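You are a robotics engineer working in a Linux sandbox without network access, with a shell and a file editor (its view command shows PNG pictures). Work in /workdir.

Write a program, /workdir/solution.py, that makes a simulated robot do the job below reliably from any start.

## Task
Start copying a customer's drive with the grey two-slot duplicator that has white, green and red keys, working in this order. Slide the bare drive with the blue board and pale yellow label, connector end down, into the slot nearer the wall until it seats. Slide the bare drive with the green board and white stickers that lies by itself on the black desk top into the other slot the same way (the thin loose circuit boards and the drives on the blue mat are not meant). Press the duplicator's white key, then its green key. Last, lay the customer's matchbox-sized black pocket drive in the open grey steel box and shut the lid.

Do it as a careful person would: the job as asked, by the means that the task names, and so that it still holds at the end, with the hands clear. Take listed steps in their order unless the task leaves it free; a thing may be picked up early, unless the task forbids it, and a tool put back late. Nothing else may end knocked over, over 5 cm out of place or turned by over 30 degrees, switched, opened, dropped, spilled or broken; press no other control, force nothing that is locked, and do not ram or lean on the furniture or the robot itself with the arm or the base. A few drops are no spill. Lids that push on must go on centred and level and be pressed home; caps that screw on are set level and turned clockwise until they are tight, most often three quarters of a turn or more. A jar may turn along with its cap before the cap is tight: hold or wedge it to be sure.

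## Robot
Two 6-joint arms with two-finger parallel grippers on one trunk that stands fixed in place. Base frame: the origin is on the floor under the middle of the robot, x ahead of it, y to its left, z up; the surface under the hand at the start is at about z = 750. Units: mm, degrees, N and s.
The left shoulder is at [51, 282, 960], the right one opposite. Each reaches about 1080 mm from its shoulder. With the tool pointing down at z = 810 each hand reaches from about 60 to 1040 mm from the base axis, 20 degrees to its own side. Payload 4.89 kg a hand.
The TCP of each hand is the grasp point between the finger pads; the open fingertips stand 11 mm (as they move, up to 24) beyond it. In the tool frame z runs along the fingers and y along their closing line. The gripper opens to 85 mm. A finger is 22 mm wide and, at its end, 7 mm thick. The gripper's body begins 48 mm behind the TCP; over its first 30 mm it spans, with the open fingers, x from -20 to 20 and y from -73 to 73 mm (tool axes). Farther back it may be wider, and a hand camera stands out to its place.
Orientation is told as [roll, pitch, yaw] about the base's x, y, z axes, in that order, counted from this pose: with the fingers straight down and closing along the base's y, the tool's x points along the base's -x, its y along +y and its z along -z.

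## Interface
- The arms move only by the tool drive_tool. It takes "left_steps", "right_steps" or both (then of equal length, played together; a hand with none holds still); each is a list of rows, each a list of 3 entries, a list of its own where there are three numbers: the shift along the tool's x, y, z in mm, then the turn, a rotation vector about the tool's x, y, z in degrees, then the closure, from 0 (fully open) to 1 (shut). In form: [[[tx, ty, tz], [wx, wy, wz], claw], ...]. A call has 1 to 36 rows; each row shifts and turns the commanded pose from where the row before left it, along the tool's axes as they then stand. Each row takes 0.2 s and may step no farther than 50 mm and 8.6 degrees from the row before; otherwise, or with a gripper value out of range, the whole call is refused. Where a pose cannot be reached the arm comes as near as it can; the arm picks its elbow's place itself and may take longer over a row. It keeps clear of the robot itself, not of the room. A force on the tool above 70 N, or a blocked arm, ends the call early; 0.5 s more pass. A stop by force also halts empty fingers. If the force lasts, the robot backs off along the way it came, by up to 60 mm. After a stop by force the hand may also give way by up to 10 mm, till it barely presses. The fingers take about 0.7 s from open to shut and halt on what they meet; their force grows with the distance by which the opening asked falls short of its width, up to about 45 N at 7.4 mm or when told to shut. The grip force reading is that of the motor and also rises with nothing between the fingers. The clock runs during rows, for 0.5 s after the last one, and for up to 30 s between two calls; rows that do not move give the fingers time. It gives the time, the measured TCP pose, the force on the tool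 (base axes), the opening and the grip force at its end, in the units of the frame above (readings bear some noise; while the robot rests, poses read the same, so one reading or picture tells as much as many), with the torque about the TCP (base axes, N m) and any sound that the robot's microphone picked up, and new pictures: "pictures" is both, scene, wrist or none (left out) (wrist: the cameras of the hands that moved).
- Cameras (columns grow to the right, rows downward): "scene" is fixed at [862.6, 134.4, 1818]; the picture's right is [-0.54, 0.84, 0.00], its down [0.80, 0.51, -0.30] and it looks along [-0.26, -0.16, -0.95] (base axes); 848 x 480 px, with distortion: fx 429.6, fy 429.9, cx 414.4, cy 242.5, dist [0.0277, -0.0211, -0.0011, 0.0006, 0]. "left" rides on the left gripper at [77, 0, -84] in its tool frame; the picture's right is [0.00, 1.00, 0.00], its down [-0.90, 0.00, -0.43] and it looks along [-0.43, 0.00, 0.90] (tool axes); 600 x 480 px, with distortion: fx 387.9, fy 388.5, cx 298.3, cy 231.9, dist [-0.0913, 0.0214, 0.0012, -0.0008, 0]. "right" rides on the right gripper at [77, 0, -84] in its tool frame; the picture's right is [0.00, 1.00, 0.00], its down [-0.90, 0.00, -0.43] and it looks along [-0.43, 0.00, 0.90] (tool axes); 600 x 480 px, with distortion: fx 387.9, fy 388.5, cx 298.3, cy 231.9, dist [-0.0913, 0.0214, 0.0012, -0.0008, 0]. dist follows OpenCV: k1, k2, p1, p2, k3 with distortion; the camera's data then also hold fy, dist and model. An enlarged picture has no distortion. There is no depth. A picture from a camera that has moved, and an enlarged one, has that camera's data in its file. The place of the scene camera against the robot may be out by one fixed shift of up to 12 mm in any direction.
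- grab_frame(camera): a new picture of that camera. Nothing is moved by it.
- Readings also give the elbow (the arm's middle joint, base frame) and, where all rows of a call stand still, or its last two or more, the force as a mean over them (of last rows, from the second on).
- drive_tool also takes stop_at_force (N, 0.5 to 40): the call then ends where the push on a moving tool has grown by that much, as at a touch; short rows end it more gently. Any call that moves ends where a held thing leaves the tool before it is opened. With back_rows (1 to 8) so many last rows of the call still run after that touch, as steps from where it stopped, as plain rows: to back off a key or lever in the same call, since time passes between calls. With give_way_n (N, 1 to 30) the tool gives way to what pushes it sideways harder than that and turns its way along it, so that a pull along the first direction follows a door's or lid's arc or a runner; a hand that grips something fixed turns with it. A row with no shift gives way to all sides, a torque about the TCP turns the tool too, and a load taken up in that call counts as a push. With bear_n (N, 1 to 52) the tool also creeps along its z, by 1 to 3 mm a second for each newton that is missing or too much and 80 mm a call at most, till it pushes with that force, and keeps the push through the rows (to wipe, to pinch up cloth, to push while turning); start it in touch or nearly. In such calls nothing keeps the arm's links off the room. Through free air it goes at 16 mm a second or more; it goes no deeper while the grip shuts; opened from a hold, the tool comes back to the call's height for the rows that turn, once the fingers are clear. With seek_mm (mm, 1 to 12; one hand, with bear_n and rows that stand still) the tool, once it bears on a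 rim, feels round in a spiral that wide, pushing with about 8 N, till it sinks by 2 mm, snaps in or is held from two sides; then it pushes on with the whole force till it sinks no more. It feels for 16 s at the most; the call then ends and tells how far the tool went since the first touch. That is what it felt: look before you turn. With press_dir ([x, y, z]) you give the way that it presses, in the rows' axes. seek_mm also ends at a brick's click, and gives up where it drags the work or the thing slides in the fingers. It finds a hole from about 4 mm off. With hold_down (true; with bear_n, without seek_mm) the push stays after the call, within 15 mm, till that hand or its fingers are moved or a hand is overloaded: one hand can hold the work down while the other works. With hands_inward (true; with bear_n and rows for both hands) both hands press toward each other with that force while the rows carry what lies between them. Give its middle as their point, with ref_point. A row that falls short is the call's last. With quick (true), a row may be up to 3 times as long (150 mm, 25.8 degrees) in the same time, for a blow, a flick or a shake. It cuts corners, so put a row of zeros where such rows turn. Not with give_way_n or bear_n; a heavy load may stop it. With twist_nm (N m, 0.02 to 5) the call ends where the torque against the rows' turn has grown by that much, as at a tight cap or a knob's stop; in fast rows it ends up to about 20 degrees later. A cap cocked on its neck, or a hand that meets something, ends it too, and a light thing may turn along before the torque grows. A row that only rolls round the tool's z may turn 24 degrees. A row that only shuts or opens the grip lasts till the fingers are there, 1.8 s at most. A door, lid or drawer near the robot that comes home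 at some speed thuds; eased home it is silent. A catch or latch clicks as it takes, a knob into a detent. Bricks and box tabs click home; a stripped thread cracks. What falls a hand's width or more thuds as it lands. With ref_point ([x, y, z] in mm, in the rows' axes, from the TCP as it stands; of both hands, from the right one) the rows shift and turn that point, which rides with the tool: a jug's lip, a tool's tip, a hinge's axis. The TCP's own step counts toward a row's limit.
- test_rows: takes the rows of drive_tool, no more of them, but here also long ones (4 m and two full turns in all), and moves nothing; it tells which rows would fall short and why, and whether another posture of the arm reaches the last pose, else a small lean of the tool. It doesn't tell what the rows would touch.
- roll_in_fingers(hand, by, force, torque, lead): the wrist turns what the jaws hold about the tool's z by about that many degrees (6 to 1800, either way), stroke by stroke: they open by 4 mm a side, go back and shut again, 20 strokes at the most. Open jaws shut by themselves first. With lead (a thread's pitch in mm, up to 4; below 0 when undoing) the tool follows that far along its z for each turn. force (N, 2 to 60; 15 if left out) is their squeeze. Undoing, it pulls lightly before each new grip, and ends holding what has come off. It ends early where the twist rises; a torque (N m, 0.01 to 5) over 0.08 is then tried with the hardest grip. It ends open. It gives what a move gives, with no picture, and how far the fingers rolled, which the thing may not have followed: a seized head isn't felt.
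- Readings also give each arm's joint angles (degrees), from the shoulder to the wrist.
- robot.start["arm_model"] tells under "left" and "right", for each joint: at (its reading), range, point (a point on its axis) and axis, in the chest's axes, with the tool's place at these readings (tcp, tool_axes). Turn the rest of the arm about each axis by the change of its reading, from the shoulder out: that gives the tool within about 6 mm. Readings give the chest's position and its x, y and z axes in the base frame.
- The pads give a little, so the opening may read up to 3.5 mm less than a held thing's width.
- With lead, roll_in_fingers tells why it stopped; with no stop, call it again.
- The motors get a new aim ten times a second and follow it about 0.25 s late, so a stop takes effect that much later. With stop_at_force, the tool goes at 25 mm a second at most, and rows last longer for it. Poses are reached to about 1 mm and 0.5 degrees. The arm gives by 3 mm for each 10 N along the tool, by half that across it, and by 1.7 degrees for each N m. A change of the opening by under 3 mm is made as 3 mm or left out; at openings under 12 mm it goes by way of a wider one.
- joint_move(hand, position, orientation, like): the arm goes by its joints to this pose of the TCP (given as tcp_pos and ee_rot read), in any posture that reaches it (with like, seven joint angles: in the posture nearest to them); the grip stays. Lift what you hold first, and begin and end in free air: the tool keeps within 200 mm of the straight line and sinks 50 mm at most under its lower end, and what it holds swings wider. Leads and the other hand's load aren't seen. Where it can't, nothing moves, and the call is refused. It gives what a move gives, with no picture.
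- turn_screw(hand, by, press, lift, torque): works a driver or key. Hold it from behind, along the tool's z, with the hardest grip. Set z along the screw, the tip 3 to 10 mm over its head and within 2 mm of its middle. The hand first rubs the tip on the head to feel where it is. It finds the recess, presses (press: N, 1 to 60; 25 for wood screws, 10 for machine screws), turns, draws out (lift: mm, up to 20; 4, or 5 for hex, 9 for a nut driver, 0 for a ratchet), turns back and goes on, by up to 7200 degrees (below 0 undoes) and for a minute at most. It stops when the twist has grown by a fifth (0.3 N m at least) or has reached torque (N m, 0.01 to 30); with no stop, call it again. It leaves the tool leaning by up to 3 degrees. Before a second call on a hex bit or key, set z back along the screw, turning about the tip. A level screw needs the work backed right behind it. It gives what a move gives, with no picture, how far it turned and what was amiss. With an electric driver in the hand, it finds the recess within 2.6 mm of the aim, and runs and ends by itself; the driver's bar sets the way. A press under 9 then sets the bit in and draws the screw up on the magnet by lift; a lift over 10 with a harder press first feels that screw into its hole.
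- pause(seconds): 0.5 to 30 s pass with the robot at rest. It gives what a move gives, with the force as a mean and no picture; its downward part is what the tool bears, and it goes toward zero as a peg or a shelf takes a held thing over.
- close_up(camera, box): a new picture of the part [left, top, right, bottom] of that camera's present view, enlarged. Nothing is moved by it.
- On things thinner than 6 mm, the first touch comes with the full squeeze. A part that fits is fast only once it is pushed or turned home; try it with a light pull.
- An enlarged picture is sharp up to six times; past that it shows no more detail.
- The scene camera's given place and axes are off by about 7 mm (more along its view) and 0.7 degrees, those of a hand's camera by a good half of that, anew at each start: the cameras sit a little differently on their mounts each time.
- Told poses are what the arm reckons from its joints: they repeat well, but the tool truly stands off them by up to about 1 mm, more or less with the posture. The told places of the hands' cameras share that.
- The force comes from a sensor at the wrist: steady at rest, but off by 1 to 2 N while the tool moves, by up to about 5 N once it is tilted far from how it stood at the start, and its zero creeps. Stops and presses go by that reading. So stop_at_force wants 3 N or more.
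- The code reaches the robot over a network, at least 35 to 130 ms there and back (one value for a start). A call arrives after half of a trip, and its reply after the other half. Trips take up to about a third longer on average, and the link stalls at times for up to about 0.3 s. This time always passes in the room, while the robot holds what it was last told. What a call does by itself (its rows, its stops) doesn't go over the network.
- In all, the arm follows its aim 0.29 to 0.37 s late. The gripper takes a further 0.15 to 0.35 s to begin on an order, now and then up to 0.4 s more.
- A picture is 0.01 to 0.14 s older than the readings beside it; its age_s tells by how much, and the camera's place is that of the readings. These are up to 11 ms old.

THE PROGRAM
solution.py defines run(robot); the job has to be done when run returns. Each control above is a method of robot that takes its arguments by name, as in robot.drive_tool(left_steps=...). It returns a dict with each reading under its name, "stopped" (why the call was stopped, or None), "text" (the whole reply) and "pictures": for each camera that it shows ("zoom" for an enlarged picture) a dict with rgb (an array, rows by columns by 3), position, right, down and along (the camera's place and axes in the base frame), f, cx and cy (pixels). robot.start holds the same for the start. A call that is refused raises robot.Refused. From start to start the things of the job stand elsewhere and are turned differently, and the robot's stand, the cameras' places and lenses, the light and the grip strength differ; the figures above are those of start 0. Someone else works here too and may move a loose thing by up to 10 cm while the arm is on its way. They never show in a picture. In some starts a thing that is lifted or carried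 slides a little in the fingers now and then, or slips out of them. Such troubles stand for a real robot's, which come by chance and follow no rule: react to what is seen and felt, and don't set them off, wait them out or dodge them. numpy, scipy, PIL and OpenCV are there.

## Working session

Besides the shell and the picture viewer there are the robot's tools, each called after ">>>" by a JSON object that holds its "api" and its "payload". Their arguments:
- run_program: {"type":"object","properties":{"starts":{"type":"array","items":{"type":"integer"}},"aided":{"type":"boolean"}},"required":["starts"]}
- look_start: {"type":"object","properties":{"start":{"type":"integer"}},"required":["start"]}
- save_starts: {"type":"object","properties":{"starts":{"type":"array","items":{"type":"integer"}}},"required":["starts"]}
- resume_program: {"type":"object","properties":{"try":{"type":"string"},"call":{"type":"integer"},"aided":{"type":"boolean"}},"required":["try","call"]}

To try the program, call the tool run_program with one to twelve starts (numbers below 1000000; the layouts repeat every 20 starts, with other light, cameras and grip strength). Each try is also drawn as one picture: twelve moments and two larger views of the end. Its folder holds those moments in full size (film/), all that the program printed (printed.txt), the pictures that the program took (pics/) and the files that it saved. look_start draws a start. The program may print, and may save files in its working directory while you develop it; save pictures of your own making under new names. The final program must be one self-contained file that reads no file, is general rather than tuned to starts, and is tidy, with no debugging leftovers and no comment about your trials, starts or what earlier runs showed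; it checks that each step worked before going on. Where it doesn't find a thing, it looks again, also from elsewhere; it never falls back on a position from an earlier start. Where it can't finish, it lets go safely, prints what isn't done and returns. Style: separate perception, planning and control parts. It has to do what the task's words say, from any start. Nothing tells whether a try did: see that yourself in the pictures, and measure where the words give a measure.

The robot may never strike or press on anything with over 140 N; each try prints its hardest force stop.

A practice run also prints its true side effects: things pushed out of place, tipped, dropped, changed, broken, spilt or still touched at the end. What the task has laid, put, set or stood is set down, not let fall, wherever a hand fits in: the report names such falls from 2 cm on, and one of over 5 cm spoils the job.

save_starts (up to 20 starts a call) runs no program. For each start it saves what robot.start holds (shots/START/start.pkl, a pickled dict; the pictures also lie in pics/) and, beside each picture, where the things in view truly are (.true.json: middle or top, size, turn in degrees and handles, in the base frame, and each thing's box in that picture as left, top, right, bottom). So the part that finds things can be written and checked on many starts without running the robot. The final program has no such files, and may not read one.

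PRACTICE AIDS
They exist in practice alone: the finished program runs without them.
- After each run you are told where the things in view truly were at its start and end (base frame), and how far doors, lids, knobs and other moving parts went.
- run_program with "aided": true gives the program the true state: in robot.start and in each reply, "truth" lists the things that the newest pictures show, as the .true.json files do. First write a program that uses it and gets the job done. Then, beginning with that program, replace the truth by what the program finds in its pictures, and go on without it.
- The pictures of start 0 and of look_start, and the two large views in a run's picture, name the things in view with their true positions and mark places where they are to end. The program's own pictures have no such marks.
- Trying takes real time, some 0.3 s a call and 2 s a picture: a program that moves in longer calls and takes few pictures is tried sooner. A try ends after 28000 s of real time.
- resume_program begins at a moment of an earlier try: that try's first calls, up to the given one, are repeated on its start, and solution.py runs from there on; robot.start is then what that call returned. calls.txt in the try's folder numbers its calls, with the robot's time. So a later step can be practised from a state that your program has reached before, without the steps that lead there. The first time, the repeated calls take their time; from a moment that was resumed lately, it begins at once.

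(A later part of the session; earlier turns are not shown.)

>>> {"api": "run_program", "payload": {"starts": [101,103,104,107,109,111,113,119], "aided": true}}

```text
start 101: the program ran to its end; ended at 242 s after 178 calls; force stops 0; side effects: none; picture: runs/017_start101/film.png
truly, at the start (base frame, mm): old customer drive middle [850.0, 50.0, 755.0], turned 90.0 degrees; duplicator's source bay top [1048.0, 50.0, 772.0], turned -90.0 degrees; new blank drive middle [690.0, 90.0, 755.0], turned 90.0 degrees; duplicator's target bay top [1014.0, 50.0, 772.0], turned -90.0 degrees; duplicator power key middle [985.0, 94.0, 809.0], slid to -0.0 (shut 0.0, open 2.0); duplicator clone key middle [985.0, 50.0, 809.0], slid to -0.0 (shut 0.0, open 2.0); small pocket drive middle [854.0, -140.0, 755.0], turned -90.0 degrees; steel drive box top [386.0, -103.0, 753.0], turned -50.0 degrees; steel box lid middle [453.0, -45.0, 854.0], turned to 110.0 degrees (shut 0.0, open 110.0); box lock screw middle [466.0, -40.0, 898.0], turned to -0.0 degrees (shut 0.0, open 90.0); black rubber bumper middle [620.0, 180.0, 753.0], turned -60.0 degrees; free grey cable end middle [677.0, 245.0, 753.0], turned 172.0 degrees; black adapter plug middle [545.0, 244.0, 754.0], turned -160.0 degrees; black rubber bumper middle [632.0, 158.0, 753.0], turned 10.0 degrees; second grey cable end middle [712.0, 245.0, 753.0], turned -170.0 degrees; mouse menu button middle [625.0, 422.0, 787.0], slid to -0.0 (shut 0.0, open 1.0)
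truly, at the end (base frame, mm): old customer drive middle [1047.0, 50.0, 822.0], turned -90.0 degrees; duplicator's source bay top [1048.0, 50.0, 772.0], turned -90.0 degrees; new blank drive middle [924.0, -8.0, 757.0], turned -175.0 degrees; duplicator's target bay top [1014.0, 50.0, 772.0], turned -90.0 degrees; duplicator power key middle [985.0, 94.0, 809.0], slid to -0.0 (shut 0.0, open 2.0); duplicator clone key middle [985.0, 50.0, 809.0], slid to -0.0 (shut 0.0, open 2.0); small pocket drive middle [854.0, -140.0, 755.0], turned -90.0 degrees; steel drive box top [386.0, -103.0, 753.0], turned -50.0 degrees; steel box lid middle [453.0, -45.0, 854.0], turned to 110.0 degrees (shut 0.0, open 110.0); job card middle [745.0, -50.0, 750.0], turned -6.0 degrees; duplicator erase key middle [985.0, 6.0, 809.0], slid to -0.0 (shut 0.0, open 2.0); stray screw middle [716.0, 138.0, 752.0], turned 25.0 degrees; stray screw middle [730.0, 150.0, 752.0], turned -50.0 degrees; amber tape roll middle [825.0, 190.0, 759.0], turned -90.0 degrees; stray screw middle [795.0, -210.0, 752.0], turned 40.0 degrees; drive duplicator middle [1020.0, 50.0, 779.0], turned -90.0 degrees
truly, parts that move: duplicator power key slides from 0 (shut) to 2 (open) mm: -0 at the start, -0 to -0 on the way, -0 at the end; duplicator clone key slides from 0 (shut) to 2 (open) mm: -0 at the start, -0 to -0 on the way, -0 at the end; steel box lid turns from 0 (shut) to 110 (open) degrees: 110 at the start, 110 to 110 on the way, 110 at the end; box lock screw turns from 0 (shut) to 90 (open) degrees: -0 at the start, -0 to -0 on the way, -0 at the end; mouse menu button slides from 0 (shut) to 1 (open) mm: -0 at the start, -0 to -0 on the way, -0 at the end; kitchen scale tare button slides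 from 0 (shut) to 2 (open) mm: -0 at the start, -0 to -0 on the way, -0 at the end; mouse main button slides from 0 (shut) to 1 (open) mm: -0 at the start, -0 to -0 on the way, -0 at the end; keyboard right arrow key slides from 0 (shut) to 3 (open) mm: -0 at the start, -0 to -0 on the way, -0 at the end
Setback while trying to seat the blue drive in the far slot: the load slipped out of the fingers
Setback while trying to seat the green drive in the near slot: the load slipped out of the fingers
Setback while trying to seat the green drive in the near slot: the left arm does not reach its goal
Setback while trying to seat the green drive in the near slot: the left arm does not reach its goal
not done seat the green drive in the near slot

start 103: the program ran to its end; ended at 363 s after 257 calls; force stops 0; side effects: none; picture: runs/017_start103/film.png
truly, at the start (base frame, mm): old customer drive middle [850.0, 50.0, 755.0], turned 90.0 degrees; duplicator's source bay top [1048.0, 50.0, 772.0], turned -90.0 degrees; new blank drive middle [690.0, 90.0, 755.0], turned 90.0 degrees; duplicator's target bay top [1014.0, 50.0, 772.0], turned -90.0 degrees; duplicator power key middle [985.0, 94.0, 809.0], slid to -0.0 (shut 0.0, open 2.0); duplicator clone key middle [985.0, 50.0, 809.0], slid to -0.0 (shut 0.0, open 2.0); small pocket drive middle [854.0, -140.0, 755.0], turned -90.0 degrees; steel drive box top [355.0, -33.0, 753.0], turned -78.0 degrees; steel box lid middle [441.0, -14.0, 854.0], turned to 110.0 degrees (shut 0.0, open 110.0); box lock screw middle [455.0, -16.0, 898.0], turned to -0.0 degrees (shut 0.0, open 90.0); black adapter plug middle [545.0, 244.0, 754.0], turned -160.0 degrees; marker pen middle [525.0, 90.0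, 759.0], turned -84.0 degrees; black rubber bumper middle [620.0, 180.0, 753.0], turned -60.0 degrees; black rubber bumper middle [632.0, 158.0, 753.0], turned 10.0 degrees; free grey cable end middle [677.0, 245.0, 753.0], turned 172.0 degrees; folded blue wiping cloth middle [590.0, -135.0, 753.0], its own corners [[503.0, -71.0, 751.0], [503.0, -78.0, 753.0], [507.0, -76.0, 754.0], [511.0, -73.0, 756.0]], 27% lying open
truly, at the end (base frame, mm): old customer drive middle [1049.0, 49.0, 822.0], turned -90.0 degrees; duplicator's source bay top [1048.0, 50.0, 772.0], turned -90.0 degrees; new blank drive middle [1013.0, 50.0, 822.0], turned -90.0 degrees; duplicator's target bay top [1014.0, 50.0, 772.0], turned -90.0 degrees; duplicator power key middle [985.0, 94.0, 809.0], slid to -0.0 (shut 0.0, open 2.0); duplicator clone key middle [985.0, 50.0, 809.0], slid to -0.0 (shut 0.0, open 2.0); small pocket drive middle [353.0, -32.0, 757.0], turned -78.0 degrees; steel drive box top [355.0, -33.0, 753.0], turned -78.0 degrees; steel box lid middle [345.0, -35.0, 786.0], turned to -0.0 degrees (shut 0.0, open 110.0); kitchen scale tare button middle [533.0, -399.0, 769.0], slid to -0.0 (shut 0.0, open 2.0); mouse menu button middle [625.0, 422.0, 787.0], slid to -0.0 (shut 0.0, open 1.0); mouse main button middle [624.0, 446.0, 787.0], slid to -0.0 (shut 0.0, open 1.0); keyboard right arrow key middle [564.0, 528.0, 771.0], slid to -0.0 (shut 0.0, open 3.0); black wireless mouse middle [599.0, 432.0, 772.0], turned -86.0 degrees; keyboard down arrow key middle [564.0, 547.0, 771.0], slid to -0.0 (shut 0.0, open 3.0); keyboard page down key middle [583.0, 528.0, 772.0], slid to -0.0 (shut 0.0, open 3.0)
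truly, parts that move: duplicator power key slides from 0 (shut) to 2 (open) mm: -0 at the start, -0 to 1.8 on the way, -0 at the end; duplicator clone key slides from 0 (shut) to 2 (open) mm: -0 at the start, -0 to 1.7 on the way, -0 at the end; steel box lid turns from 0 (shut) to 110 (open) degrees: 110 at the start, -0 to 110 on the way, -0 at the end; box lock screw turns from 0 (shut) to 90 (open) degrees: -0 at the start, -0 to -0 on the way, 0 at the end; kitchen scale tare button slides from 0 (shut) to 2 (open) mm: -0 at the start, -0 to -0 on the way, -0 at the end; mouse main button slides from 0 (shut) to 1 (open) mm: -0 at the start, -0 to -0 on the way, -0 at the end; mouse menu button slides from 0 (shut) to 1 (open) mm: -0 at the start, -0 to -0 on the way, -0 at the end; keyboard right arrow key slides from 0 (shut) to 3 (open) mm: -0 at the start, -0 to -0 on the way, -0 at the end

start 104: the program ran to its end; ended at 451 s after 309 calls; force stops 0; side effects: none; picture: runs/017_start104/film.png
truly, at the start (base frame, mm): old customer drive middle [850.0, 50.0, 755.0], turned 90.0 degrees; duplicator's source bay top [1048.0, 50.0, 772.0], turned -90.0 degrees; new blank drive middle [690.0, 90.0, 755.0], turned 90.0 degrees; duplicator's target bay top [1014.0, 50.0, 772.0], turned -90.0 degrees; duplicator power key middle [985.0, 94.0, 809.0], slid to -0.0 (shut 0.0, open 2.0); duplicator clone key middle [985.0, 50.0, 809.0], slid to -0.0 (shut 0.0, open 2.0); small pocket drive middle [854.0, -140.0, 755.0], turned -90.0 degrees; steel drive box top [365.0, -128.0, 753.0], turned -113.0 degrees; steel box lid middle [447.0, -162.0, 854.0], turned to 110.0 degrees (shut 0.0, open 110.0); box lock screw middle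 [457.0, -171.0, 898.0], turned to -0.0 degrees (shut 0.0, open 90.0); kitchen scale tare button middle [533.0, -399.0, 769.0], slid to -0.0 (shut 0.0, open 2.0); kitchen scale middle [625.0, -355.0, 759.0], turned -97.0 degrees; marker pen middle [525.0, 90.0, 759.0], turned -84.0 degrees; black adapter plug middle [545.0, 244.0, 754.0], turned -160.0 degrees; black rubber bumper middle [620.0, 180.0, 753.0], turned -60.0 degrees; black rubber bumper middle [632.0, 158.0, 753.0], turned 10.0 degrees
truly, at the end (base frame, mm): old customer drive middle [1047.0, 50.0, 822.0], turned -90.0 degrees; duplicator's source bay top [1048.0, 50.0, 772.0], turned -90.0 degrees; new blank drive middle [1014.0, 51.0, 822.0], turned -90.0 degrees; duplicator's target bay top [1014.0, 50.0, 772.0], turned -90.0 degrees; duplicator power key middle [985.0, 94.0, 809.0], slid to -0.0 (shut 0.0, open 2.0); duplicator clone key middle [985.0, 50.0, 809.0], slid to -0.0 (shut 0.0, open 2.0); steel drive box top [365.0, -128.0, 753.0], turned -113.0 degrees; steel box lid middle [356.0, -124.0, 786.0], turned to -0.0 degrees (shut 0.0, open 110.0); kitchen scale tare button middle [533.0, -399.0, 769.0], slid to -0.0 (shut 0.0, open 2.0); mouse menu button middle [625.0, 422.0, 787.0], slid to -0.0 (shut 0.0, open 1.0); mouse main button middle [624.0, 446.0, 787.0], slid to -0.0 (shut 0.0, open 1.0); keyboard right arrow key middle [564.0, 528.0, 771.0], slid to -0.0 (shut 0.0, open 3.0); black wireless mouse middle [599.0, 432.0, 772.0], turned -86.0 degrees; keyboard down arrow key middle [564.0, 547.0, 771.0], slid to -0.0 (shut 0.0, open 3.0); keyboard page down key middle [583.0, 528.0, 772.0], slid to -0.0 (shut 0.0, open 3.0); keyboard up arrow key middle [583.0, 547.0, 772.0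], slid to -0.0 (shut 0.0, open 3.0)
truly, parts that move: duplicator power key slides from 0 (shut) to 2 (open) mm: -0 at the start, -0 to 1.7 on the way, -0 at the end; duplicator clone key slides from 0 (shut) to 2 (open) mm: -0 at the start, -0 to 1.6 on the way, -0 at the end; steel box lid turns from 0 (shut) to 110 (open) degrees: 110 at the start, -0 to 110 on the way, -0 at the end; box lock screw turns from 0 (shut) to 90 (open) degrees: -0 at the start, -0 to -0 on the way, 0 at the end; kitchen scale tare button slides from 0 (shut) to 2 (open) mm: -0 at the start, -0 to -0 on the way, -0 at the end; mouse main button slides from 0 (shut) to 1 (open) mm: -0 at the start, -0 to -0 on the way, -0 at the end; mouse menu button slides from 0 (shut) to 1 (open) mm: -0 at the start, -0 to -0 on the way, -0 at the end; keyboard right arrow key slides from 0 (shut) to 3 (open) mm: -0 at the start, -0 to -0 on the way, -0 at the end
Setback while trying to seat the blue drive in the far slot: the load slipped out of the fingers
Setback while trying to lay the pocket drive in the box: the load slipped out of the fingers

start 107: the program ran to its end; ended at 397 s after 276 calls; force stops 0; side effects: none; picture: runs/017_start107/film.png
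truly, at the start (base frame, mm): old customer drive middle [850.0, 50.0, 755.0], turned 90.0 degrees; duplicator's source bay top [1009.0, 50.0, 772.0], turned -93.0 degrees; new blank drive middle [690.0, 90.0, 755.0], turned 90.0 degrees; duplicator's target bay top [975.0, 52.0, 772.0], turned -93.0 degrees; duplicator power key middle [948.0, 98.0, 809.0], slid to -0.0 (shut 0.0, open 2.0); duplicator clone key middle [946.0, 54.0, 809.0], slid to -0.0 (shut 0.0, open 2.0); small pocket drive middle [854.0, -140.0, 755.0], turned -90.0 degrees; steel drive box top [356.0, -58.0, 753.0], turned -155.0 degrees; steel box lid middle [394.0, -138.0, 854.0], turned to 110.0 degrees (shut 0.0, open 110.0); box lock screw middle [395.0, -152.0, 898.0], turned to -0.0 degrees (shut 0.0, open 90.0); kitchen scale middle [625.0, -355.0, 759.0], turned -97.0 degrees; kitchen scale tare button middle [533.0, -399.0, 769.0], slid to -0.0 (shut 0.0, open 2.0); white screw pot middle [750.0, -235.0, 770.0], turned -90.0 degrees; folded blue wiping cloth middle [590.0, -135.0, 753.0], its own corners [[503.0, -71.0, 751.0], [503.0, -78.0, 753.0], [507.0, -76.0, 754.0], [511.0, -73.0, 756.0]], 27% lying open; rubber stamp middle [810.0, -415.0, 788.0], turned -85.0 degrees; black adapter plug middle [545.0, 244.0, 754.0], turned -160.0 degrees
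truly, at the end (base frame, mm): old customer drive middle [1008.0, 50.0, 822.0], turned -93.0 degrees; duplicator's source bay top [1009.0, 50.0, 772.0], turned -93.0 degrees; new blank drive middle [974.0, 52.0, 822.0], turned -93.0 degrees; duplicator's target bay top [975.0, 52.0, 772.0], turned -93.0 degrees; duplicator power key middle [948.0, 98.0, 809.0], slid to -0.0 (shut 0.0, open 2.0); duplicator clone key middle [946.0, 54.0, 809.0], slid to -0.0 (shut 0.0, open 2.0); steel drive box top [356.0, -58.0, 753.0], turned -155.0 degrees; steel box lid middle [352.0, -49.0, 786.0], turned to -0.0 degrees (shut 0.0, open 110.0); kitchen scale tare button middle [533.0, -399.0, 769.0], slid to -0.0 (shut 0.0, open 2.0); mouse menu button middle [625.0, 422.0, 787.0], slid to -0.0 (shut 0.0, open 1.0); mouse main button middle [624.0, 446.0, 787.0], slid to -0.0 (shut 0.0, open 1.0); keyboard right arrow key middle [564.0, 528.0, 771.0], slid to -0.0 (shut 0.0, open 3.0); black wireless mouse middle [599.0, 432.0, 772.0], turned -86.0 degrees; keyboard down arrow key middle [564.0, 547.0, 771.0], slid to -0.0 (shut 0.0, open 3.0); keyboard page down key middle [583.0, 528.0, 772.0], slid to -0.0 (shut 0.0, open 3.0); keyboard up arrow key middle [583.0, 547.0, 772.0], slid to -0.0 (shut 0.0, open 3.0)
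truly, parts that move: duplicator power key slides from 0 (shut) to 2 (open) mm: -0 at the start, -0 to 1.8 on the way, -0 at the end; duplicator clone key slides from 0 (shut) to 2 (open) mm: -0 at the start, -0 to 1.6 on the way, -0 at the end; steel box lid turns from 0 (shut) to 110 (open) degrees: 110 at the start, -0 to 110 on the way, -0 at the end; box lock screw turns from 0 (shut) to 90 (open) degrees: -0 at the start, -0 to -0 on the way, 0 at the end; kitchen scale tare button slides from 0 (shut) to 2 (open) mm: -0 at the start, -0 to -0 on the way, -0 at the end; mouse main button slides from 0 (shut) to 1 (open) mm: -0 at the start, -0 to -0 on the way, -0 at the end; mouse menu button slides from 0 (shut) to 1 (open) mm: -0 at the start, -0 to -0 on the way, -0 at the end; keyboard right arrow key slides from 0 (shut) to 3 (open) mm: -0 at the start, -0 to -0 on the way, -0 at the end
Setback while trying to seat the green drive in the near slot: the green drive is no longer where it was

start 109: the program ran to its end; ended at 379 s after 260 calls; force stops 0; side effects: none; picture: runs/017_start109/film.png
truly, at the start (base frame, mm): old customer drive middle [850.0, 50.0, 755.0], turned 90.0 degrees; duplicator's source bay top [1041.0, 50.0, 772.0], turned -84.0 degrees; new blank drive middle [690.0, 90.0, 755.0], turned 90.0 degrees; duplicator's target bay top [1007.0, 46.0, 772.0], turned -84.0 degrees; duplicator power key middle [974.0, 87.0, 809.0], slid to -0.0 (shut 0.0, open 2.0); duplicator clone key middle [978.0, 43.0, 809.0], slid to -0.0 (shut 0.0, open 2.0); small pocket drive middle [854.0, -140.0, 755.0], turned -90.0 degrees; steel drive box top [388.0, 9.0, 753.0], turned -138.0 degrees; steel box lid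 middle [447.0, -57.0, 854.0], turned to 110.0 degrees (shut 0.0, open 110.0); black adapter plug middle [545.0, 244.0, 754.0], turned -160.0 degrees; black rubber bumper middle [620.0, 180.0, 753.0], turned -60.0 degrees; marker pen middle [525.0, 90.0, 759.0], turned -84.0 degrees; black rubber bumper middle [632.0, 158.0, 753.0], turned 10.0 degrees; kitchen scale middle [625.0, -355.0, 759.0], turned -97.0 degrees; white screw pot middle [750.0, -235.0, 770.0], turned -90.0 degrees; free grey cable end middle [677.0, 245.0, 753.0], turned 172.0 degrees
truly, at the end (base frame, mm): old customer drive middle [1041.0, 49.0, 822.0], turned -84.0 degrees; duplicator's source bay top [1041.0, 50.0, 772.0], turned -84.0 degrees; new blank drive middle [1006.0, 47.0, 822.0], turned -84.0 degrees; duplicator's target bay top [1007.0, 46.0, 772.0], turned -84.0 degrees; duplicator power key middle [974.0, 87.0, 809.0], slid to -0.0 (shut 0.0, open 2.0); duplicator clone key middle [978.0, 43.0, 809.0], slid to -0.0 (shut 0.0, open 2.0); steel drive box top [388.0, 8.0, 753.0], turned -138.0 degrees; steel box lid middle [381.0, 16.0, 786.0], turned to -0.0 degrees (shut 0.0, open 110.0); kitchen scale tare button middle [533.0, -399.0, 769.0], slid to -0.0 (shut 0.0, open 2.0); mouse main button middle [624.0, 446.0, 787.0], slid to -0.0 (shut 0.0, open 1.0); mouse menu button middle [625.0, 422.0, 787.0], slid to -0.0 (shut 0.0, open 1.0); keyboard right arrow key middle [564.0, 528.0, 771.0], slid to -0.0 (shut 0.0, open 3.0); black wireless mouse middle [599.0, 432.0, 772.0], turned -86.0 degrees; keyboard down arrow key middle [564.0, 547.0, 771.0], slid to -0.0 (shut 0.0, open 3.0); keyboard page down key middle [583.0, 528.0, 772.0], slid to -0.0 (shut 0.0, open 3.0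); keyboard up arrow key middle [583.0, 547.0, 772.0], slid to -0.0 (shut 0.0, open 3.0)
truly, parts that move: duplicator power key slides from 0 (shut) to 2 (open) mm: -0 at the start, -0 to 1.6 on the way, -0 at the end; duplicator clone key slides from 0 (shut) to 2 (open) mm: -0 at the start, -0 to 1.6 on the way, -0 at the end; steel box lid turns from 0 (shut) to 110 (open) degrees: 110 at the start, -0 to 110 on the way, -0 at the end; kitchen scale tare button slides from 0 (shut) to 2 (open) mm: -0 at the start, -0 to -0 on the way, -0 at the end; mouse menu button slides from 0 (shut) to 1 (open) mm: -0 at the start, -0 to -0 on the way, -0 at the end; mouse main button slides from 0 (shut) to 1 (open) mm: -0 at the start, -0 to -0 on the way, -0 at the end; keyboard right arrow key slides from 0 (shut) to 3 (open) mm: -0 at the start, -0 to -0 on the way, -0 at the end; mouse wheel turns from 0 (shut) to 360 (open) degrees: 0 at the start, 0 to 0 on the way, 0 at the end

start 111: the program ran to its end; ended at 365 s after 259 calls; force stops 0; side effects: none; picture: runs/017_start111/film.png
truly, at the start (base frame, mm): old customer drive middle [850.0, 0.0, 755.0], turned 90.0 degrees; duplicator's source bay top [1029.0, -13.0, 772.0], turned -95.0 degrees; new blank drive middle [690.0, 40.0, 755.0], turned 90.0 degrees; duplicator's target bay top [995.0, -10.0, 772.0], turned -95.0 degrees; duplicator power key middle [970.0, 37.0, 809.0], slid to -0.0 (shut 0.0, open 2.0); duplicator clone key middle [966.0, -7.0, 809.0], slid to -0.0 (shut 0.0, open 2.0); small pocket drive middle [854.0, -190.0, 755.0], turned -90.0 degrees; steel drive box top [336.0, -131.0, 753.0], turned -122.0 degrees; steel box lid middle [411.0, -177.0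, 854.0], turned to 110.0 degrees (shut 0.0, open 110.0); monitor power button middle [807.0, 361.0, 971.0], slid to -0.0 (shut 0.0, open 1.0); box lock screw middle [420.0, -188.0, 898.0], turned to -0.0 degrees (shut 0.0, open 90.0); mouse menu button middle [625.0, 372.0, 787.0], slid to -0.0 (shut 0.0, open 1.0); mouse wheel middle [627.0, 384.0, 783.0], turned to 0.0 degrees (shut 0.0, open 360.0); mouse main button middle [624.0, 396.0, 787.0], slid to -0.0 (shut 0.0, open 1.0); black wireless mouse middle [599.0, 382.0, 772.0], turned -86.0 degrees; free grey cable end middle [677.0, 195.0, 753.0], turned 172.0 degrees
truly, at the end (base frame, mm): old customer drive middle [1027.0, -12.0, 822.0], turned -95.0 degrees; new blank drive middle [995.0, -9.0, 822.0], turned -94.0 degrees; duplicator's target bay top [995.0, -10.0, 772.0], turned -95.0 degrees; duplicator power key middle [970.0, 37.0, 809.0], slid to -0.0 (shut 0.0, open 2.0); duplicator clone key middle [966.0, -7.0, 809.0], slid to -0.0 (shut 0.0, open 2.0); small pocket drive middle [335.0, -130.0, 757.0], turned -122.0 degrees; steel drive box top [336.0, -131.0, 753.0], turned -122.0 degrees; steel box lid middle [327.0, -125.0, 786.0], turned to -0.0 degrees (shut 0.0, open 110.0); kitchen scale tare button middle [533.0, -449.0, 769.0], slid to -0.0 (shut 0.0, open 2.0); kitchen scale middle [625.0, -405.0, 759.0], turned -97.0 degrees
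truly, parts that move: duplicator power key slides from 0 (shut) to 2 (open) mm: -0 at the start, -0 to 1.7 on the way, -0 at the end; duplicator clone key slides from 0 (shut) to 2 (open) mm: -0 at the start, -0 to 1.7 on the way, -0 at the end; steel box lid turns from 0 (shut) to 110 (open) degrees: 110 at the start, -0 to 110 on the way, -0 at the end; monitor power button slides from 0 (shut) to 1 (open) mm: -0 at the start, -0 to -0 on the way, -0 at the end; box lock screw turns from 0 (shut) to 90 (open) degrees: -0 at the start, -0 to -0 on the way, 0 at the end; mouse menu button slides from 0 (shut) to 1 (open) mm: -0 at the start, -0 to -0 on the way, -0 at the end; mouse wheel turns from 0 (shut) to 360 (open) degrees: 0 at the start, 0 to 0 on the way, 0 at the end; mouse main button slides from 0 (shut) to 1 (open) mm: -0 at the start, -0 to -0 on the way, -0 at the end

start 113: the program ran to its end; ended at 411 s after 287 calls; force stops 0; side effects: none; picture: runs/017_start113/film.png
truly, at the start (base frame, mm): old customer drive middle [850.0, 100.0, 755.0], turned 90.0 degrees; duplicator's source bay top [1048.0, 100.0, 772.0], turned -90.0 degrees; new blank drive middle [690.0, 140.0, 755.0], turned 90.0 degrees; duplicator's target bay top [1014.0, 100.0, 772.0], turned -90.0 degrees; duplicator power key middle [985.0, 144.0, 809.0], slid to -0.0 (shut 0.0, open 2.0); duplicator clone key middle [985.0, 100.0, 809.0], slid to -0.0 (shut 0.0, open 2.0); small pocket drive middle [854.0, -90.0, 755.0], turned -90.0 degrees; steel drive box top [414.0, 21.0, 753.0], turned -101.0 degrees; steel box lid middle [501.0, 4.0, 854.0], turned to 110.0 degrees (shut 0.0, open 110.0); box lock screw middle [512.0, -3.0, 898.0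], turned to -0.0 degrees (shut 0.0, open 90.0); kitchen scale tare button middle [533.0, -349.0, 769.0], slid to -0.0 (shut 0.0, open 2.0); kitchen scale middle [625.0, -305.0, 759.0], turned -97.0 degrees; folded blue wiping cloth middle [590.0, -85.0, 753.0], its own corners [[503.0, -21.0, 751.0], [503.0, -28.0, 753.0], [507.0, -26.0, 754.0], [511.0, -23.0, 756.0]], 27% lying open; white screw pot middle [750.0, -185.0, 770.0], turned -90.0 degrees; black adapter plug middle [545.0, 294.0, 754.0], turned -160.0 degrees; monitor power button middle [807.0, 461.0, 971.0], slid to -0.0 (shut 0.0, open 1.0)
truly, at the end (base frame, mm): old customer drive middle [1048.0, 100.0, 822.0], turned -90.0 degrees; duplicator's source bay top [1048.0, 100.0, 772.0], turned -90.0 degrees; new blank drive middle [1014.0, 100.0, 822.0], turned -90.0 degrees; duplicator's target bay top [1014.0, 100.0, 772.0], turned -90.0 degrees; duplicator power key middle [985.0, 144.0, 809.0], slid to -0.0 (shut 0.0, open 2.0); duplicator clone key middle [985.0, 100.0, 809.0], slid to -0.0 (shut 0.0, open 2.0); small pocket drive middle [411.0, 22.0, 757.0], turned -101.0 degrees; steel drive box top [414.0, 21.0, 753.0], turned -101.0 degrees; steel box lid middle [501.0, 4.0, 854.0], turned to 110.0 degrees (shut 0.0, open 110.0); kitchen scale tare button middle [533.0, -349.0, 769.0], slid to -0.0 (shut 0.0, open 2.0); mouse menu button middle [625.0, 472.0, 787.0], slid to -0.0 (shut 0.0, open 1.0); mouse main button middle [624.0, 496.0, 787.0], slid to -0.0 (shut 0.0, open 1.0); black wireless mouse middle [599.0, 482.0, 772.0], turned -86.0 degrees; black adapter plug middle [545.0, 294.0, 754.0], turned -160.0 degrees; keyboard right arrow key middle [564.0, 578.0, 771.0], slid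 to -0.0 (shut 0.0, open 3.0); keyboard page down key middle [583.0, 578.0, 772.0], slid to -0.0 (shut 0.0, open 3.0)
truly, parts that move: duplicator power key slides from 0 (shut) to 2 (open) mm: -0 at the start, -0 to 1.7 on the way, -0 at the end; duplicator clone key slides from 0 (shut) to 2 (open) mm: -0 at the start, -0 to 1.8 on the way, -0 at the end; steel box lid turns from 0 (shut) to 110 (open) degrees: 110 at the start, 110 to 110 on the way, 110 at the end; box lock screw turns from 0 (shut) to 90 (open) degrees: -0 at the start, -0 to -0 on the way, -0 at the end; kitchen scale tare button slides from 0 (shut) to 2 (open) mm: -0 at the start, -0 to -0 on the way, -0 at the end; monitor power button slides from 0 (shut) to 1 (open) mm: -0 at the start, -0 to -0 on the way, -0 at the end; mouse menu button slides from 0 (shut) to 1 (open) mm: -0 at the start, -0 to -0 on the way, -0 at the end; mouse main button slides from 0 (shut) to 1 (open) mm: -0 at the start, -0 to -0 on the way, -0 at the end
Setback while trying to seat the blue drive in the far slot: the blue drive is no longer where it was

start 119: the program ran to its end; ended at 396 s after 311 calls; force stops 0; side effects: none; picture: runs/017_start119/film.png
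truly, at the start (base frame, mm): old customer drive middle [850.0, 150.0, 755.0], turned 90.0 degrees; duplicator's source bay top [1048.0, 150.0, 772.0], turned -90.0 degrees; new blank drive middle [690.0, 190.0, 755.0], turned 90.0 degrees; duplicator's target bay top [1014.0, 150.0, 772.0], turned -90.0 degrees; duplicator power key middle [985.0, 194.0, 809.0], slid to -0.0 (shut 0.0, open 2.0); duplicator clone key middle [985.0, 150.0, 809.0], slid to -0.0 (shut 0.0, open 2.0); small pocket drive middle [854.0, -40.0, 755.0], turned -90.0 degrees; steel drive box top [381.0, -156.0, 753.0], turned -64.0 degrees; steel box lid middle [460.0, -117.0, 854.0], turned to 110.0 degrees (shut 0.0, open 110.0); box lock screw middle [474.0, -115.0, 898.0], turned to -0.0 degrees (shut 0.0, open 90.0); kitchen scale tare button middle [533.0, -299.0, 769.0], slid to -0.0 (shut 0.0, open 2.0); kitchen scale middle [625.0, -255.0, 759.0], turned -97.0 degrees; marker pen middle [525.0, 190.0, 759.0], turned -84.0 degrees; steel drive box middle [375.0, -159.0, 767.0], turned -64.0 degrees; black adapter plug middle [545.0, 344.0, 754.0], turned -160.0 degrees; black rubber bumper middle [620.0, 280.0, 753.0], turned -60.0 degrees
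truly, at the end (base frame, mm): old customer drive middle [1046.0, 149.0, 822.0], turned -90.0 degrees; duplicator's source bay top [1048.0, 150.0, 772.0], turned -90.0 degrees; new blank drive middle [1013.0, 151.0, 822.0], turned -90.0 degrees; duplicator's target bay top [1014.0, 150.0, 772.0], turned -90.0 degrees; duplicator power key middle [985.0, 194.0, 809.0], slid to -0.0 (shut 0.0, open 2.0); duplicator clone key middle [985.0, 150.0, 809.0], slid to -0.0 (shut 0.0, open 2.0); small pocket drive middle [380.0, -157.0, 757.0], turned -64.0 degrees; steel drive box top [381.0, -156.0, 753.0], turned -64.0 degrees; steel box lid middle [460.0, -117.0, 854.0], turned to 110.0 degrees (shut 0.0, open 110.0); box lock screw middle [474.0, -115.0, 898.0], turned to -0.0 degrees (shut 0.0, open 90.0); steel drive box middle [375.0, -159.0, 767.0], turned -64.0 degrees; kitchen scale tare button middle [533.0, -299.0, 769.0], slid to -0.0 (shut 0.0, open 2.0); kitchen scale middle [625.0, -255.0, 759.0], turned -97.0 degrees; folded blue wiping cloth middle [590.0, -35.0, 753.0], its own corners [[503.0, 29.0, 751.0], [503.0, 22.0, 753.0], [507.0, 24.0, 754.0], [511.0, 27.0, 756.0]], 27% lying open; black adapter plug middle [545.0, 344.0, 754.0], turned -160.0 degrees; black wireless mouse middle [599.0, 532.0, 772.0], turned -86.0 degrees
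truly, parts that move: duplicator power key slides from 0 (shut) to 2 (open) mm: -0 at the start, -0 to 1.5 on the way, -0 at the end; duplicator clone key slides from 0 (shut) to 2 (open) mm: -0 at the start, -0 to 1.6 on the way, -0 at the end; steel box lid turns from 0 (shut) to 110 (open) degrees: 110 at the start, 110 to 110 on the way, 110 at the end; box lock screw turns from 0 (shut) to 90 (open) degrees: -0 at the start, -0 to -0 on the way, -0 at the end; kitchen scale tare button slides from 0 (shut) to 2 (open) mm: -0 at the start, -0 to -0 on the way, -0 at the end; mouse menu button slides from 0 (shut) to 1 (open) mm: -0 at the start, -0 to -0 on the way, -0 at the end; mouse main button slides from 0 (shut) to 1 (open) mm: -0 at the start, -0 to -0 on the way, -0 at the end; mouse wheel turns from 0 (shut) to 360 (open) degrees: 0 at the start, 0 to 0 on the way, 0 at the end
Setback while trying to seat the green drive in the near slot: the green drive is no longer where it was
Setback while trying to shut the lid: the right arm does not reach its goal
Setback while trying to shut the lid: the right arm does not reach its goal
Setback while trying to shut the lid: the right arm does not reach its goal
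not done shut the lid
```

```bash
cd /workdir; for s in 101 104; do echo == $s; grep -B4 -A2 "PRINT" runs/017_start$s/log.txt | cut -c1-230; done; echo == 113; tail -12 runs/017_start113/log.txt | cut -c1-230; cat runs/017_start113/printed.txt; echo == 119; tail -14 runs/017_start119/log.txt | cut -c1-230; grep -h "heard" runs/017*/log.txt | cut -c1-200
```

```text
== 101
#63 t100 l move<take_drive<load_drive n3 [840.   48.6 789.5] [ -0.2  35.1 179.7] F [-0.9 -1.2  0.5] gap 69.7 j6 -163.9 
#64 t101 l move<take_drive<load_drive n3 [839.8  49.4 850. ] [ -0.2  35.1 179.7] F [-0.4 -1.4  0. ] gap 69.7 j6 -163.9 
#65 test row 1, 2, 3, 4, 5, 6, 7 (row 1: joint 6 at its end (1 is at the shoulder); short b
#67 t105 l move<set_out<slide_in n31 [841.7  49.1 861.8] [  42.6    9.7 -100.8] F [-0.5 -1.9  1.7] gap 26.5 j6 -89.5 STOP stopped in row 14 (left hand): the held thing left the tool; the comma
PRINT Setback while trying to seat the blue drive in the far slot: the load slipped out of the fingers
#69 t106 l move<rise<recover n4 [ 841.7   48.9 1000.5] [  42.6    9.7 -100.9] F [-0.7 -1.9  1.3] gap 0.0 j6 -89.6 
#71 t110 l move<set_out<inspect_duplicator n14 [ 935.3   48.5 1001.1] [ -0.1 -28.2   0.3] F [-0.3 -1.4  1.3] gap 0.0 j6 15.3 
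--
#136 t204 l move<take_drive<load_drive n3 [680.4  89.  790. ] [   0.2   34.8 -179.6] F [-0.6 -1.7  0.3] gap 69.7 j6 -162.0 
#137 t206 l move<take_drive<load_drive n3 [680.8  89.1 849.8] [   0.2   34.8 -179.6] F [-0.9 -1.6  0.4] gap 69.7 j6 -162.0 
#138 test row 1, 2, 3, 4, 5, 6, 7 (row 1: joint 6 at its end (1 is at the shoulder); short b
#140 t210 l move<set_out<slide_in n31 [794.3  60.  870. ] [ 43.  -25.7 -65.1] F [-0.6 -2.4  1.3] gap 43.9 j6 -40.3 STOP stopped in row 22 (left hand): the held thing left the tool; the comma
PRINT Setback while trying to seat the green drive in the near slot: the load slipped out of the fingers
#142 t212 l move<rise<recover n4 [ 794.4   60.6 1000.6] [ 42.9 -25.8 -65. ] F [-1.1 -2.2  1.2] gap 0.0 j6 -40.2 
#144 t214 l move<set_out<inspect_duplicator n8 [ 936.3   48.  1000. ] [  0.4 -28.1   0. ] F [-0.8 -1.   1.5] gap 0.0 j6 15.1 
--
#160 test row 1, 2, 3 (row 1: joint 3 at its end (1 is at the shoulder); short by 33.0 mm an
#161 test row 2, 3, 4, 5, 6 (row 2: joint 3 at its end (1 is at the shoulder); short by 14.0
#162 test row 1, 2, 3 (row 1: joint 3 at its end (1 is at the shoulder); short by 24.0 mm an
#163 test row 2, 3, 4, 5, 6 (row 2: joint 3 at its end (1 is at the shoulder); short by 8.0 
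PRINT Setback while trying to seat the green drive in the near slot: the left arm does not reach its goal
#165 t235 l move<set_out<inspect_duplicator n4 [936.6  48.8 997.7] [ -0.2 -27.5   0.3] F [-1.  -1.4  1.3] gap 0.0 j6 15.3 
#166 t236 l move<inspect_duplicator<load_drive n3 [936.7  48.6 906.2] [  0.  -28.6  -0.2] F [-1.  -1.3  1.1] gap 0.0 j6 14.7 
--
#175 test row 1, 2, 3 (row 1: joint 3 at its end (1 is at the shoulder); short by 38.0 mm an
#176 test row 2, 3, 4, 5, 6 (row 2: joint 3 at its end (1 is at the shoulder); short by 19.0
#177 test row 1, 2, 3 (row 1: joint 3 at its end (1 is at the shoulder); short by 29.0 mm an
#178 test row 2, 3, 4, 5, 6 (row 2: joint 3 at its end (1 is at the shoulder); short by 13.0
PRINT Setback while trying to seat the green drive in the near slot: the left arm does not reach its goal
PRINT not done seat the green drive in the near slot
== 104
#52 t87 l grip<pick<take_drive n5 [839.3  49.4 770.6] [   0.    34.9 -180. ] F [-0.  -0.4 -0.6] gap 69.6 j6 -163.7 
#53 t88 l move<take_drive<load_drive n3 [839.4  49.5 790.1] [   0.    34.8 -180. ] F [ 0.  -0.5 -2.2] gap 69.6 j6 -163.7 
#54 t90 l move<take_drive<load_drive n3 [838.6  50.  850.3] [   0.    34.8 -180. ] F [-0.5 -0.4 -2. ] gap 69.6 j6 -163.7 
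#56 t92 l move<set_out<slide_in n31 [840.5  49.7 859.1] [  35.2   23.  -118.5] F [ 0.  -0.6 -1.3] gap 25.9 j6 -110.5 STOP stopped in row 10 (left hand): the held thing left the tool; the comma
PRINT Setback while trying to seat the blue drive in the far slot: the load slipped out of the fingers
#58 t94 l move<rise<recover n4 [ 840.5   49.7 1000. ] [  35.1   22.9 -118.6] F [ 0.1 -0.8 -1.3] gap 0.0 j6 -110.5 
#60 t98 l move<set_out<inspect_duplicator n16 [ 936.6   49.9 1000.5] [  0.  -28.1   0.1] F [ 0.1 -1.  -0.7] gap 0.0 j6 15.0 
--
#244 t345 r grip<pick<take_pocket_drive n5 [ 850.9 -141.3  774.8] [0.2 0.1 0.3] F [0.1 0.1 0. ] gap 29.5 j6 9.9 
#245 t347 r move<take_pocket_drive<stow_pocket_drive n3 [ 850.8 -141.1  794.9] [0.2 0.1 0.3] F [ 0.1  0.2 -0.8] gap 29.5 j6 9.9 
#247 t349 r move<rise<stow_pocket_drive n9 [ 850.9 -141.3 1000. ] [0.2 0.1 0.3] F [ 0.5  0.4 -1. ] gap 29.5 j6 9.9 
#249 t352 r move<set_out<stow_pocket_drive n20 [ 665.3 -135.7 1000.3] [ 0.3 -0.1 -8.3] F [ 0.5  0.  -0.1] gap 0.0 j6 21.8 STOP stopped in row 8 (right hand): the held thing left the tool; the comma heard: thud
PRINT Setback while trying to lay the pocket drive in the box: the load slipped out of the fingers
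#251 t354 r move<set_out<look_at_box n10 [ 417.2 -116.6 1034.6] [-0.1 -0.1 67.5] F [ 0.4  0.1 -0.3] gap 0.0 j6 -43.7 
    p49 steel box OK like 0.75 sup 0.96 shown 1.00 moved [ 0.5  0.4 -0.2 -0.  -0.1  0. ] err [ 1.1  0.1 -3.4 -0.  -0.1  0.4]
== 113
#273 t387 r move<close_in<shut_lid n5 [329.4  37.2 833.3] [  35.2   -0.2 -100.6] F [ 1.  -0.2  1.8] gap 30.4 j6 155.6 
    p57 steel box OK like 0.36 sup 0.68 shown 0.74 moved [ 3.3 -1.5  1.3  0.1 -0.2  0.2] err [ 2.  -1.1 -3.4  0.1 -0.2  0.4]
#275 t389 r move<shut_lid<_run_module_as_main n1 [318.2  37.6 824.3] [  35.1    0.  -100.6] F [ 0.6 -0.1  1.5] gap 30.4 j6 157.1 
#276 t392 r feel<shut_lid<_run_module_as_main n13 [332.4  35.5 804.6] [  35.     0.  -100.6] F [ 0.5 -0.1  2.2] gap 30.4 j6 155.3 
#277 t395 r feel<shut_lid<_run_module_as_main n10 [333.2  34.8 825. ] [  35.     0.  -100.6] F [1.6 0.2 0.7] gap 30.4 j6 155.1 
#278 t398 r move<shut_lid<_run_module_as_main n11 [332.   35.1 809.6] [  35.     0.  -100.6] F [1.3 0.1 2. ] gap 30.4 j6 155.2 
#279 t401 r move<shut_lid<_run_module_as_main n14 [320.9  37.1 808.4] [  35.     0.  -100.6] F [ 0.9 -0.5  1.9] gap 30.4 j6 156.7 
#280 t403 r move<shut_lid<_run_module_as_main n6 [292.8  42.4 850.1] [  35.1    0.  -100.6] F [ 0.8 -0.2  1.8] gap 30.4 j6 160.4 
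#282 t405 r move<rise<look_at_box n4 [293.1  42.8 999.8] [  35.     0.1 -100.6] F [ 0.5 -0.3  1.4] gap 30.4 j6 160.4 
#284 t407 r move<set_out<look_at_box n5 [ 452.9  -18.8 1034.1] [  -0.3    0.  -100.4] F [ 0.2 -0.4  0.2] gap 30.4 j6 132.1 
     lid_angle -> 0.0
#287 t411 r move<set_out<park n13 [ 417.8 -418.9 1121.5] [-0.2  0.  -0.2] F [0.4 0.3 0.2] gap 30.4 j6 -21.4 
Setback while trying to seat the blue drive in the far slot: the blue drive is no longer where it was
== 119
PRINT Setback while trying to shut the lid: the right arm does not reach its goal
#302 t395 r move<set_out<look_at_box n1 [ 433.8 -165.2 1033. ] [  0.1   0.1 -63.5] F [ 0.2  0.  -1. ] gap 43.7 j6 80.4 
    p60 steel box OK like 0.53 sup 0.91 shown 1.00 moved [ 0.   0.1  0.  -0.  -0.  -0.1] err [ 0.7 -0.5 -3.5 -0.  -0.   0. ]
     lid_angle -> 0.0
#304 test  row 2, 3, 4, 5, 6, 7, 8, 9, 10, 11, 12, 13, 14, 15 (row 2: the arm would meet the
#305 test  row 6, 7, 8, 9, 10, 11, 12, 13, 14, 15, 16, 17, 18, 19, 20, 21 (row 6: joint 6 at
#306 test  row 5, 6, 7, 8, 9, 10, 11, 12, 13, 14, 15, 16, 17, 18 (row 5: the arm would meet 
#307 test  row 3, 4, 5, 6, 7, 8, 9, 10, 11, 12, 13, 14, 15, 16, 17, 18 (row 3: joint 6 at it
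#308 test  row 2, 3, 4, 5, 6, 7, 8, 9, 10, 11, 12, 13, 14, 15 (row 2: the arm would meet the
#309 test  row 6, 7, 8, 9, 10, 11, 12, 13, 14, 15, 16, 17, 18, 19, 20, 21 (row 6: joint 6 at
#310 test  row 5, 6, 7, 8, 9, 10, 11, 12, 13, 14, 15, 16, 17, 18 (row 5: the arm would meet 
#311 test  row 3, 4, 5, 6, 7, 8, 9, 10, 11, 12, 13, 14, 15, 16, 17, 18 (row 3: joint 6 at it
PRINT Setback while trying to shut the lid: the right arm does not reach its goal
PRINT not done shut the lid
#140 t206 l feel<press_key<_run_module_as_main n18 [972.3  92.8 834.2] [ -0.2 -48.4   0.8] F [ 1.4 -1.3  0.5] gap 0.0 j6 10.3 STOP stopped in row 15 (left hand): the force on the tool changed by as mu
#156 t223 l feel<press_key<_run_module_as_main n19 [974.2  48.9 834.2] [ -0.1 -48.1   0.3] F [ 1.  -1.8  0.8] gap 0.0 j6 12.1 STOP stopped in row 17 (left hand): the force on the tool changed by as mu
#247 t347 r feel<shut_lid<_run_module_as_main n21 [268.1 -50.  824.8] [ 35.   -0.1 -77.8] F [-1.4 -2.4  2. ] gap 29.6 j6 127.6  heard: thud
#174 t262 l feel<press_key<_run_module_as_main n19 [973.8  93.7 833.8] [  0.  -48.1   0.1] F [ 1.  -0.3  1. ] gap 0.0 j6 9.8 STOP stopped in row 15 (left hand): the force on the tool changed by as muc
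#190 t280 l feel<press_key<_run_module_as_main n18 [974.4  50.5 833.8] [  0.2 -48.1   0.2] F [ 0.7 -0.5  0.5] gap 0.0 j6 12.0 STOP stopped in row 18 (left hand): the force on the tool changed by as mu
#249 t352 r move<set_out<stow_pocket_drive n20 [ 665.3 -135.7 1000.3] [ 0.3 -0.1 -8.3] F [ 0.5  0.  -0.1] gap 0.0 j6 21.8 STOP stopped in row 8 (right hand): the held thing left the tool; the comma he
#156 t232 l feel<press_key<_run_module_as_main n18 [935.2  96.1 835.9] [  0.  -48.3  -2.4] F [ 1.8 -1.   0.9] gap 0.0 j6 8.0 STOP stopped in row 15 (left hand): the force on the tool changed by as muc
#172 t249 l feel<press_key<_run_module_as_main n18 [935.   53.1 836. ] [  0.1 -48.3  -2.5] F [ 1.8 -1.6  0.6] gap 0.0 j6 10.1 STOP stopped in row 15 (left hand): the force on the tool changed by as mu
#268 t388 r move<shut_lid<_run_module_as_main n15 [315.8  29.9 809. ] [-35.2   0.1  25.3] F [ 1.   1.4 -0.9] gap 29.4 j6 38.6  heard: thud
#139 t208 l feel<press_key<_run_module_as_main n18 [961.   85.  833.8] [  0.3 -48.4   5.8] F [ 4.5 -3.5  4.2] gap 0.0 j6 15.4 STOP stopped in row 16 (left hand): the force on the tool changed by as mu
#155 t226 l feel<press_key<_run_module_as_main n19 [967.1  42.1 833.7] [ -0.5 -48.4   6.2] F [ 4.9 -3.7  4.3] gap 0.0 j6 17.4 STOP stopped in row 17 (left hand): the force on the tool changed by as mu
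#250 t363 r feel<shut_lid<_run_module_as_main n23 [329.6  73.6 825.7] [-34.6   0.   41.8] F [-0.3 -0.6 -1. ] gap 29.7 j6 22.8  heard: thud
#138 t199 l feel<press_key<_run_module_as_main n19 [958.8  36.4 833.6] [ -0.2 -48.1  -4.5] F [-3.2  3.1  0.8] gap 0.0 j6 8.8 STOP stopped in row 18 (left hand): the force on the tool changed by as muc
#154 t215 l feel<press_key<_run_module_as_main n18 [956.4  -7.4 833.6] [  0.  -48.3  -5. ] F [-3.1  2.2  1.2] gap 0.0 j6 10.4 STOP stopped in row 16 (left hand): the force on the tool changed by as mu
#171 t254 l feel<press_key<_run_module_as_main n19 [972.5 142.2 833.7] [  0.2 -47.8   0.2] F [-0.8  1.1  2.5] gap 0.0 j6 7.6 STOP stopped in row 18 (left hand): the force on the tool changed by as muc
#187 t272 l feel<press_key<_run_module_as_main n19 [973.3  99.7 833.8] [ -0.2 -48.1   0.3] F [-1.3  0.9  2.6] gap 0.0 j6 9.6 STOP stopped in row 17 (left hand): the force on the tool changed by as muc
#183 t266 l feel<press_key<_run_module_as_main n19 [971.7 192.7 833.8] [  0.1 -48.5   0.5] F [ 1.3 -0.3  2.3] gap 0.0 j6 5.2 STOP stopped in row 17 (left hand): the force on the tool changed by as muc
#199 t283 l feel<press_key<_run_module_as_main n18 [974.1 149.7 833.6] [  0.2 -48.5   0.3] F [ 0.8 -0.4  2.7] gap 0.0 j6 7.3 STOP stopped in row 17 (left hand): the force on the tool changed by as muc
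```

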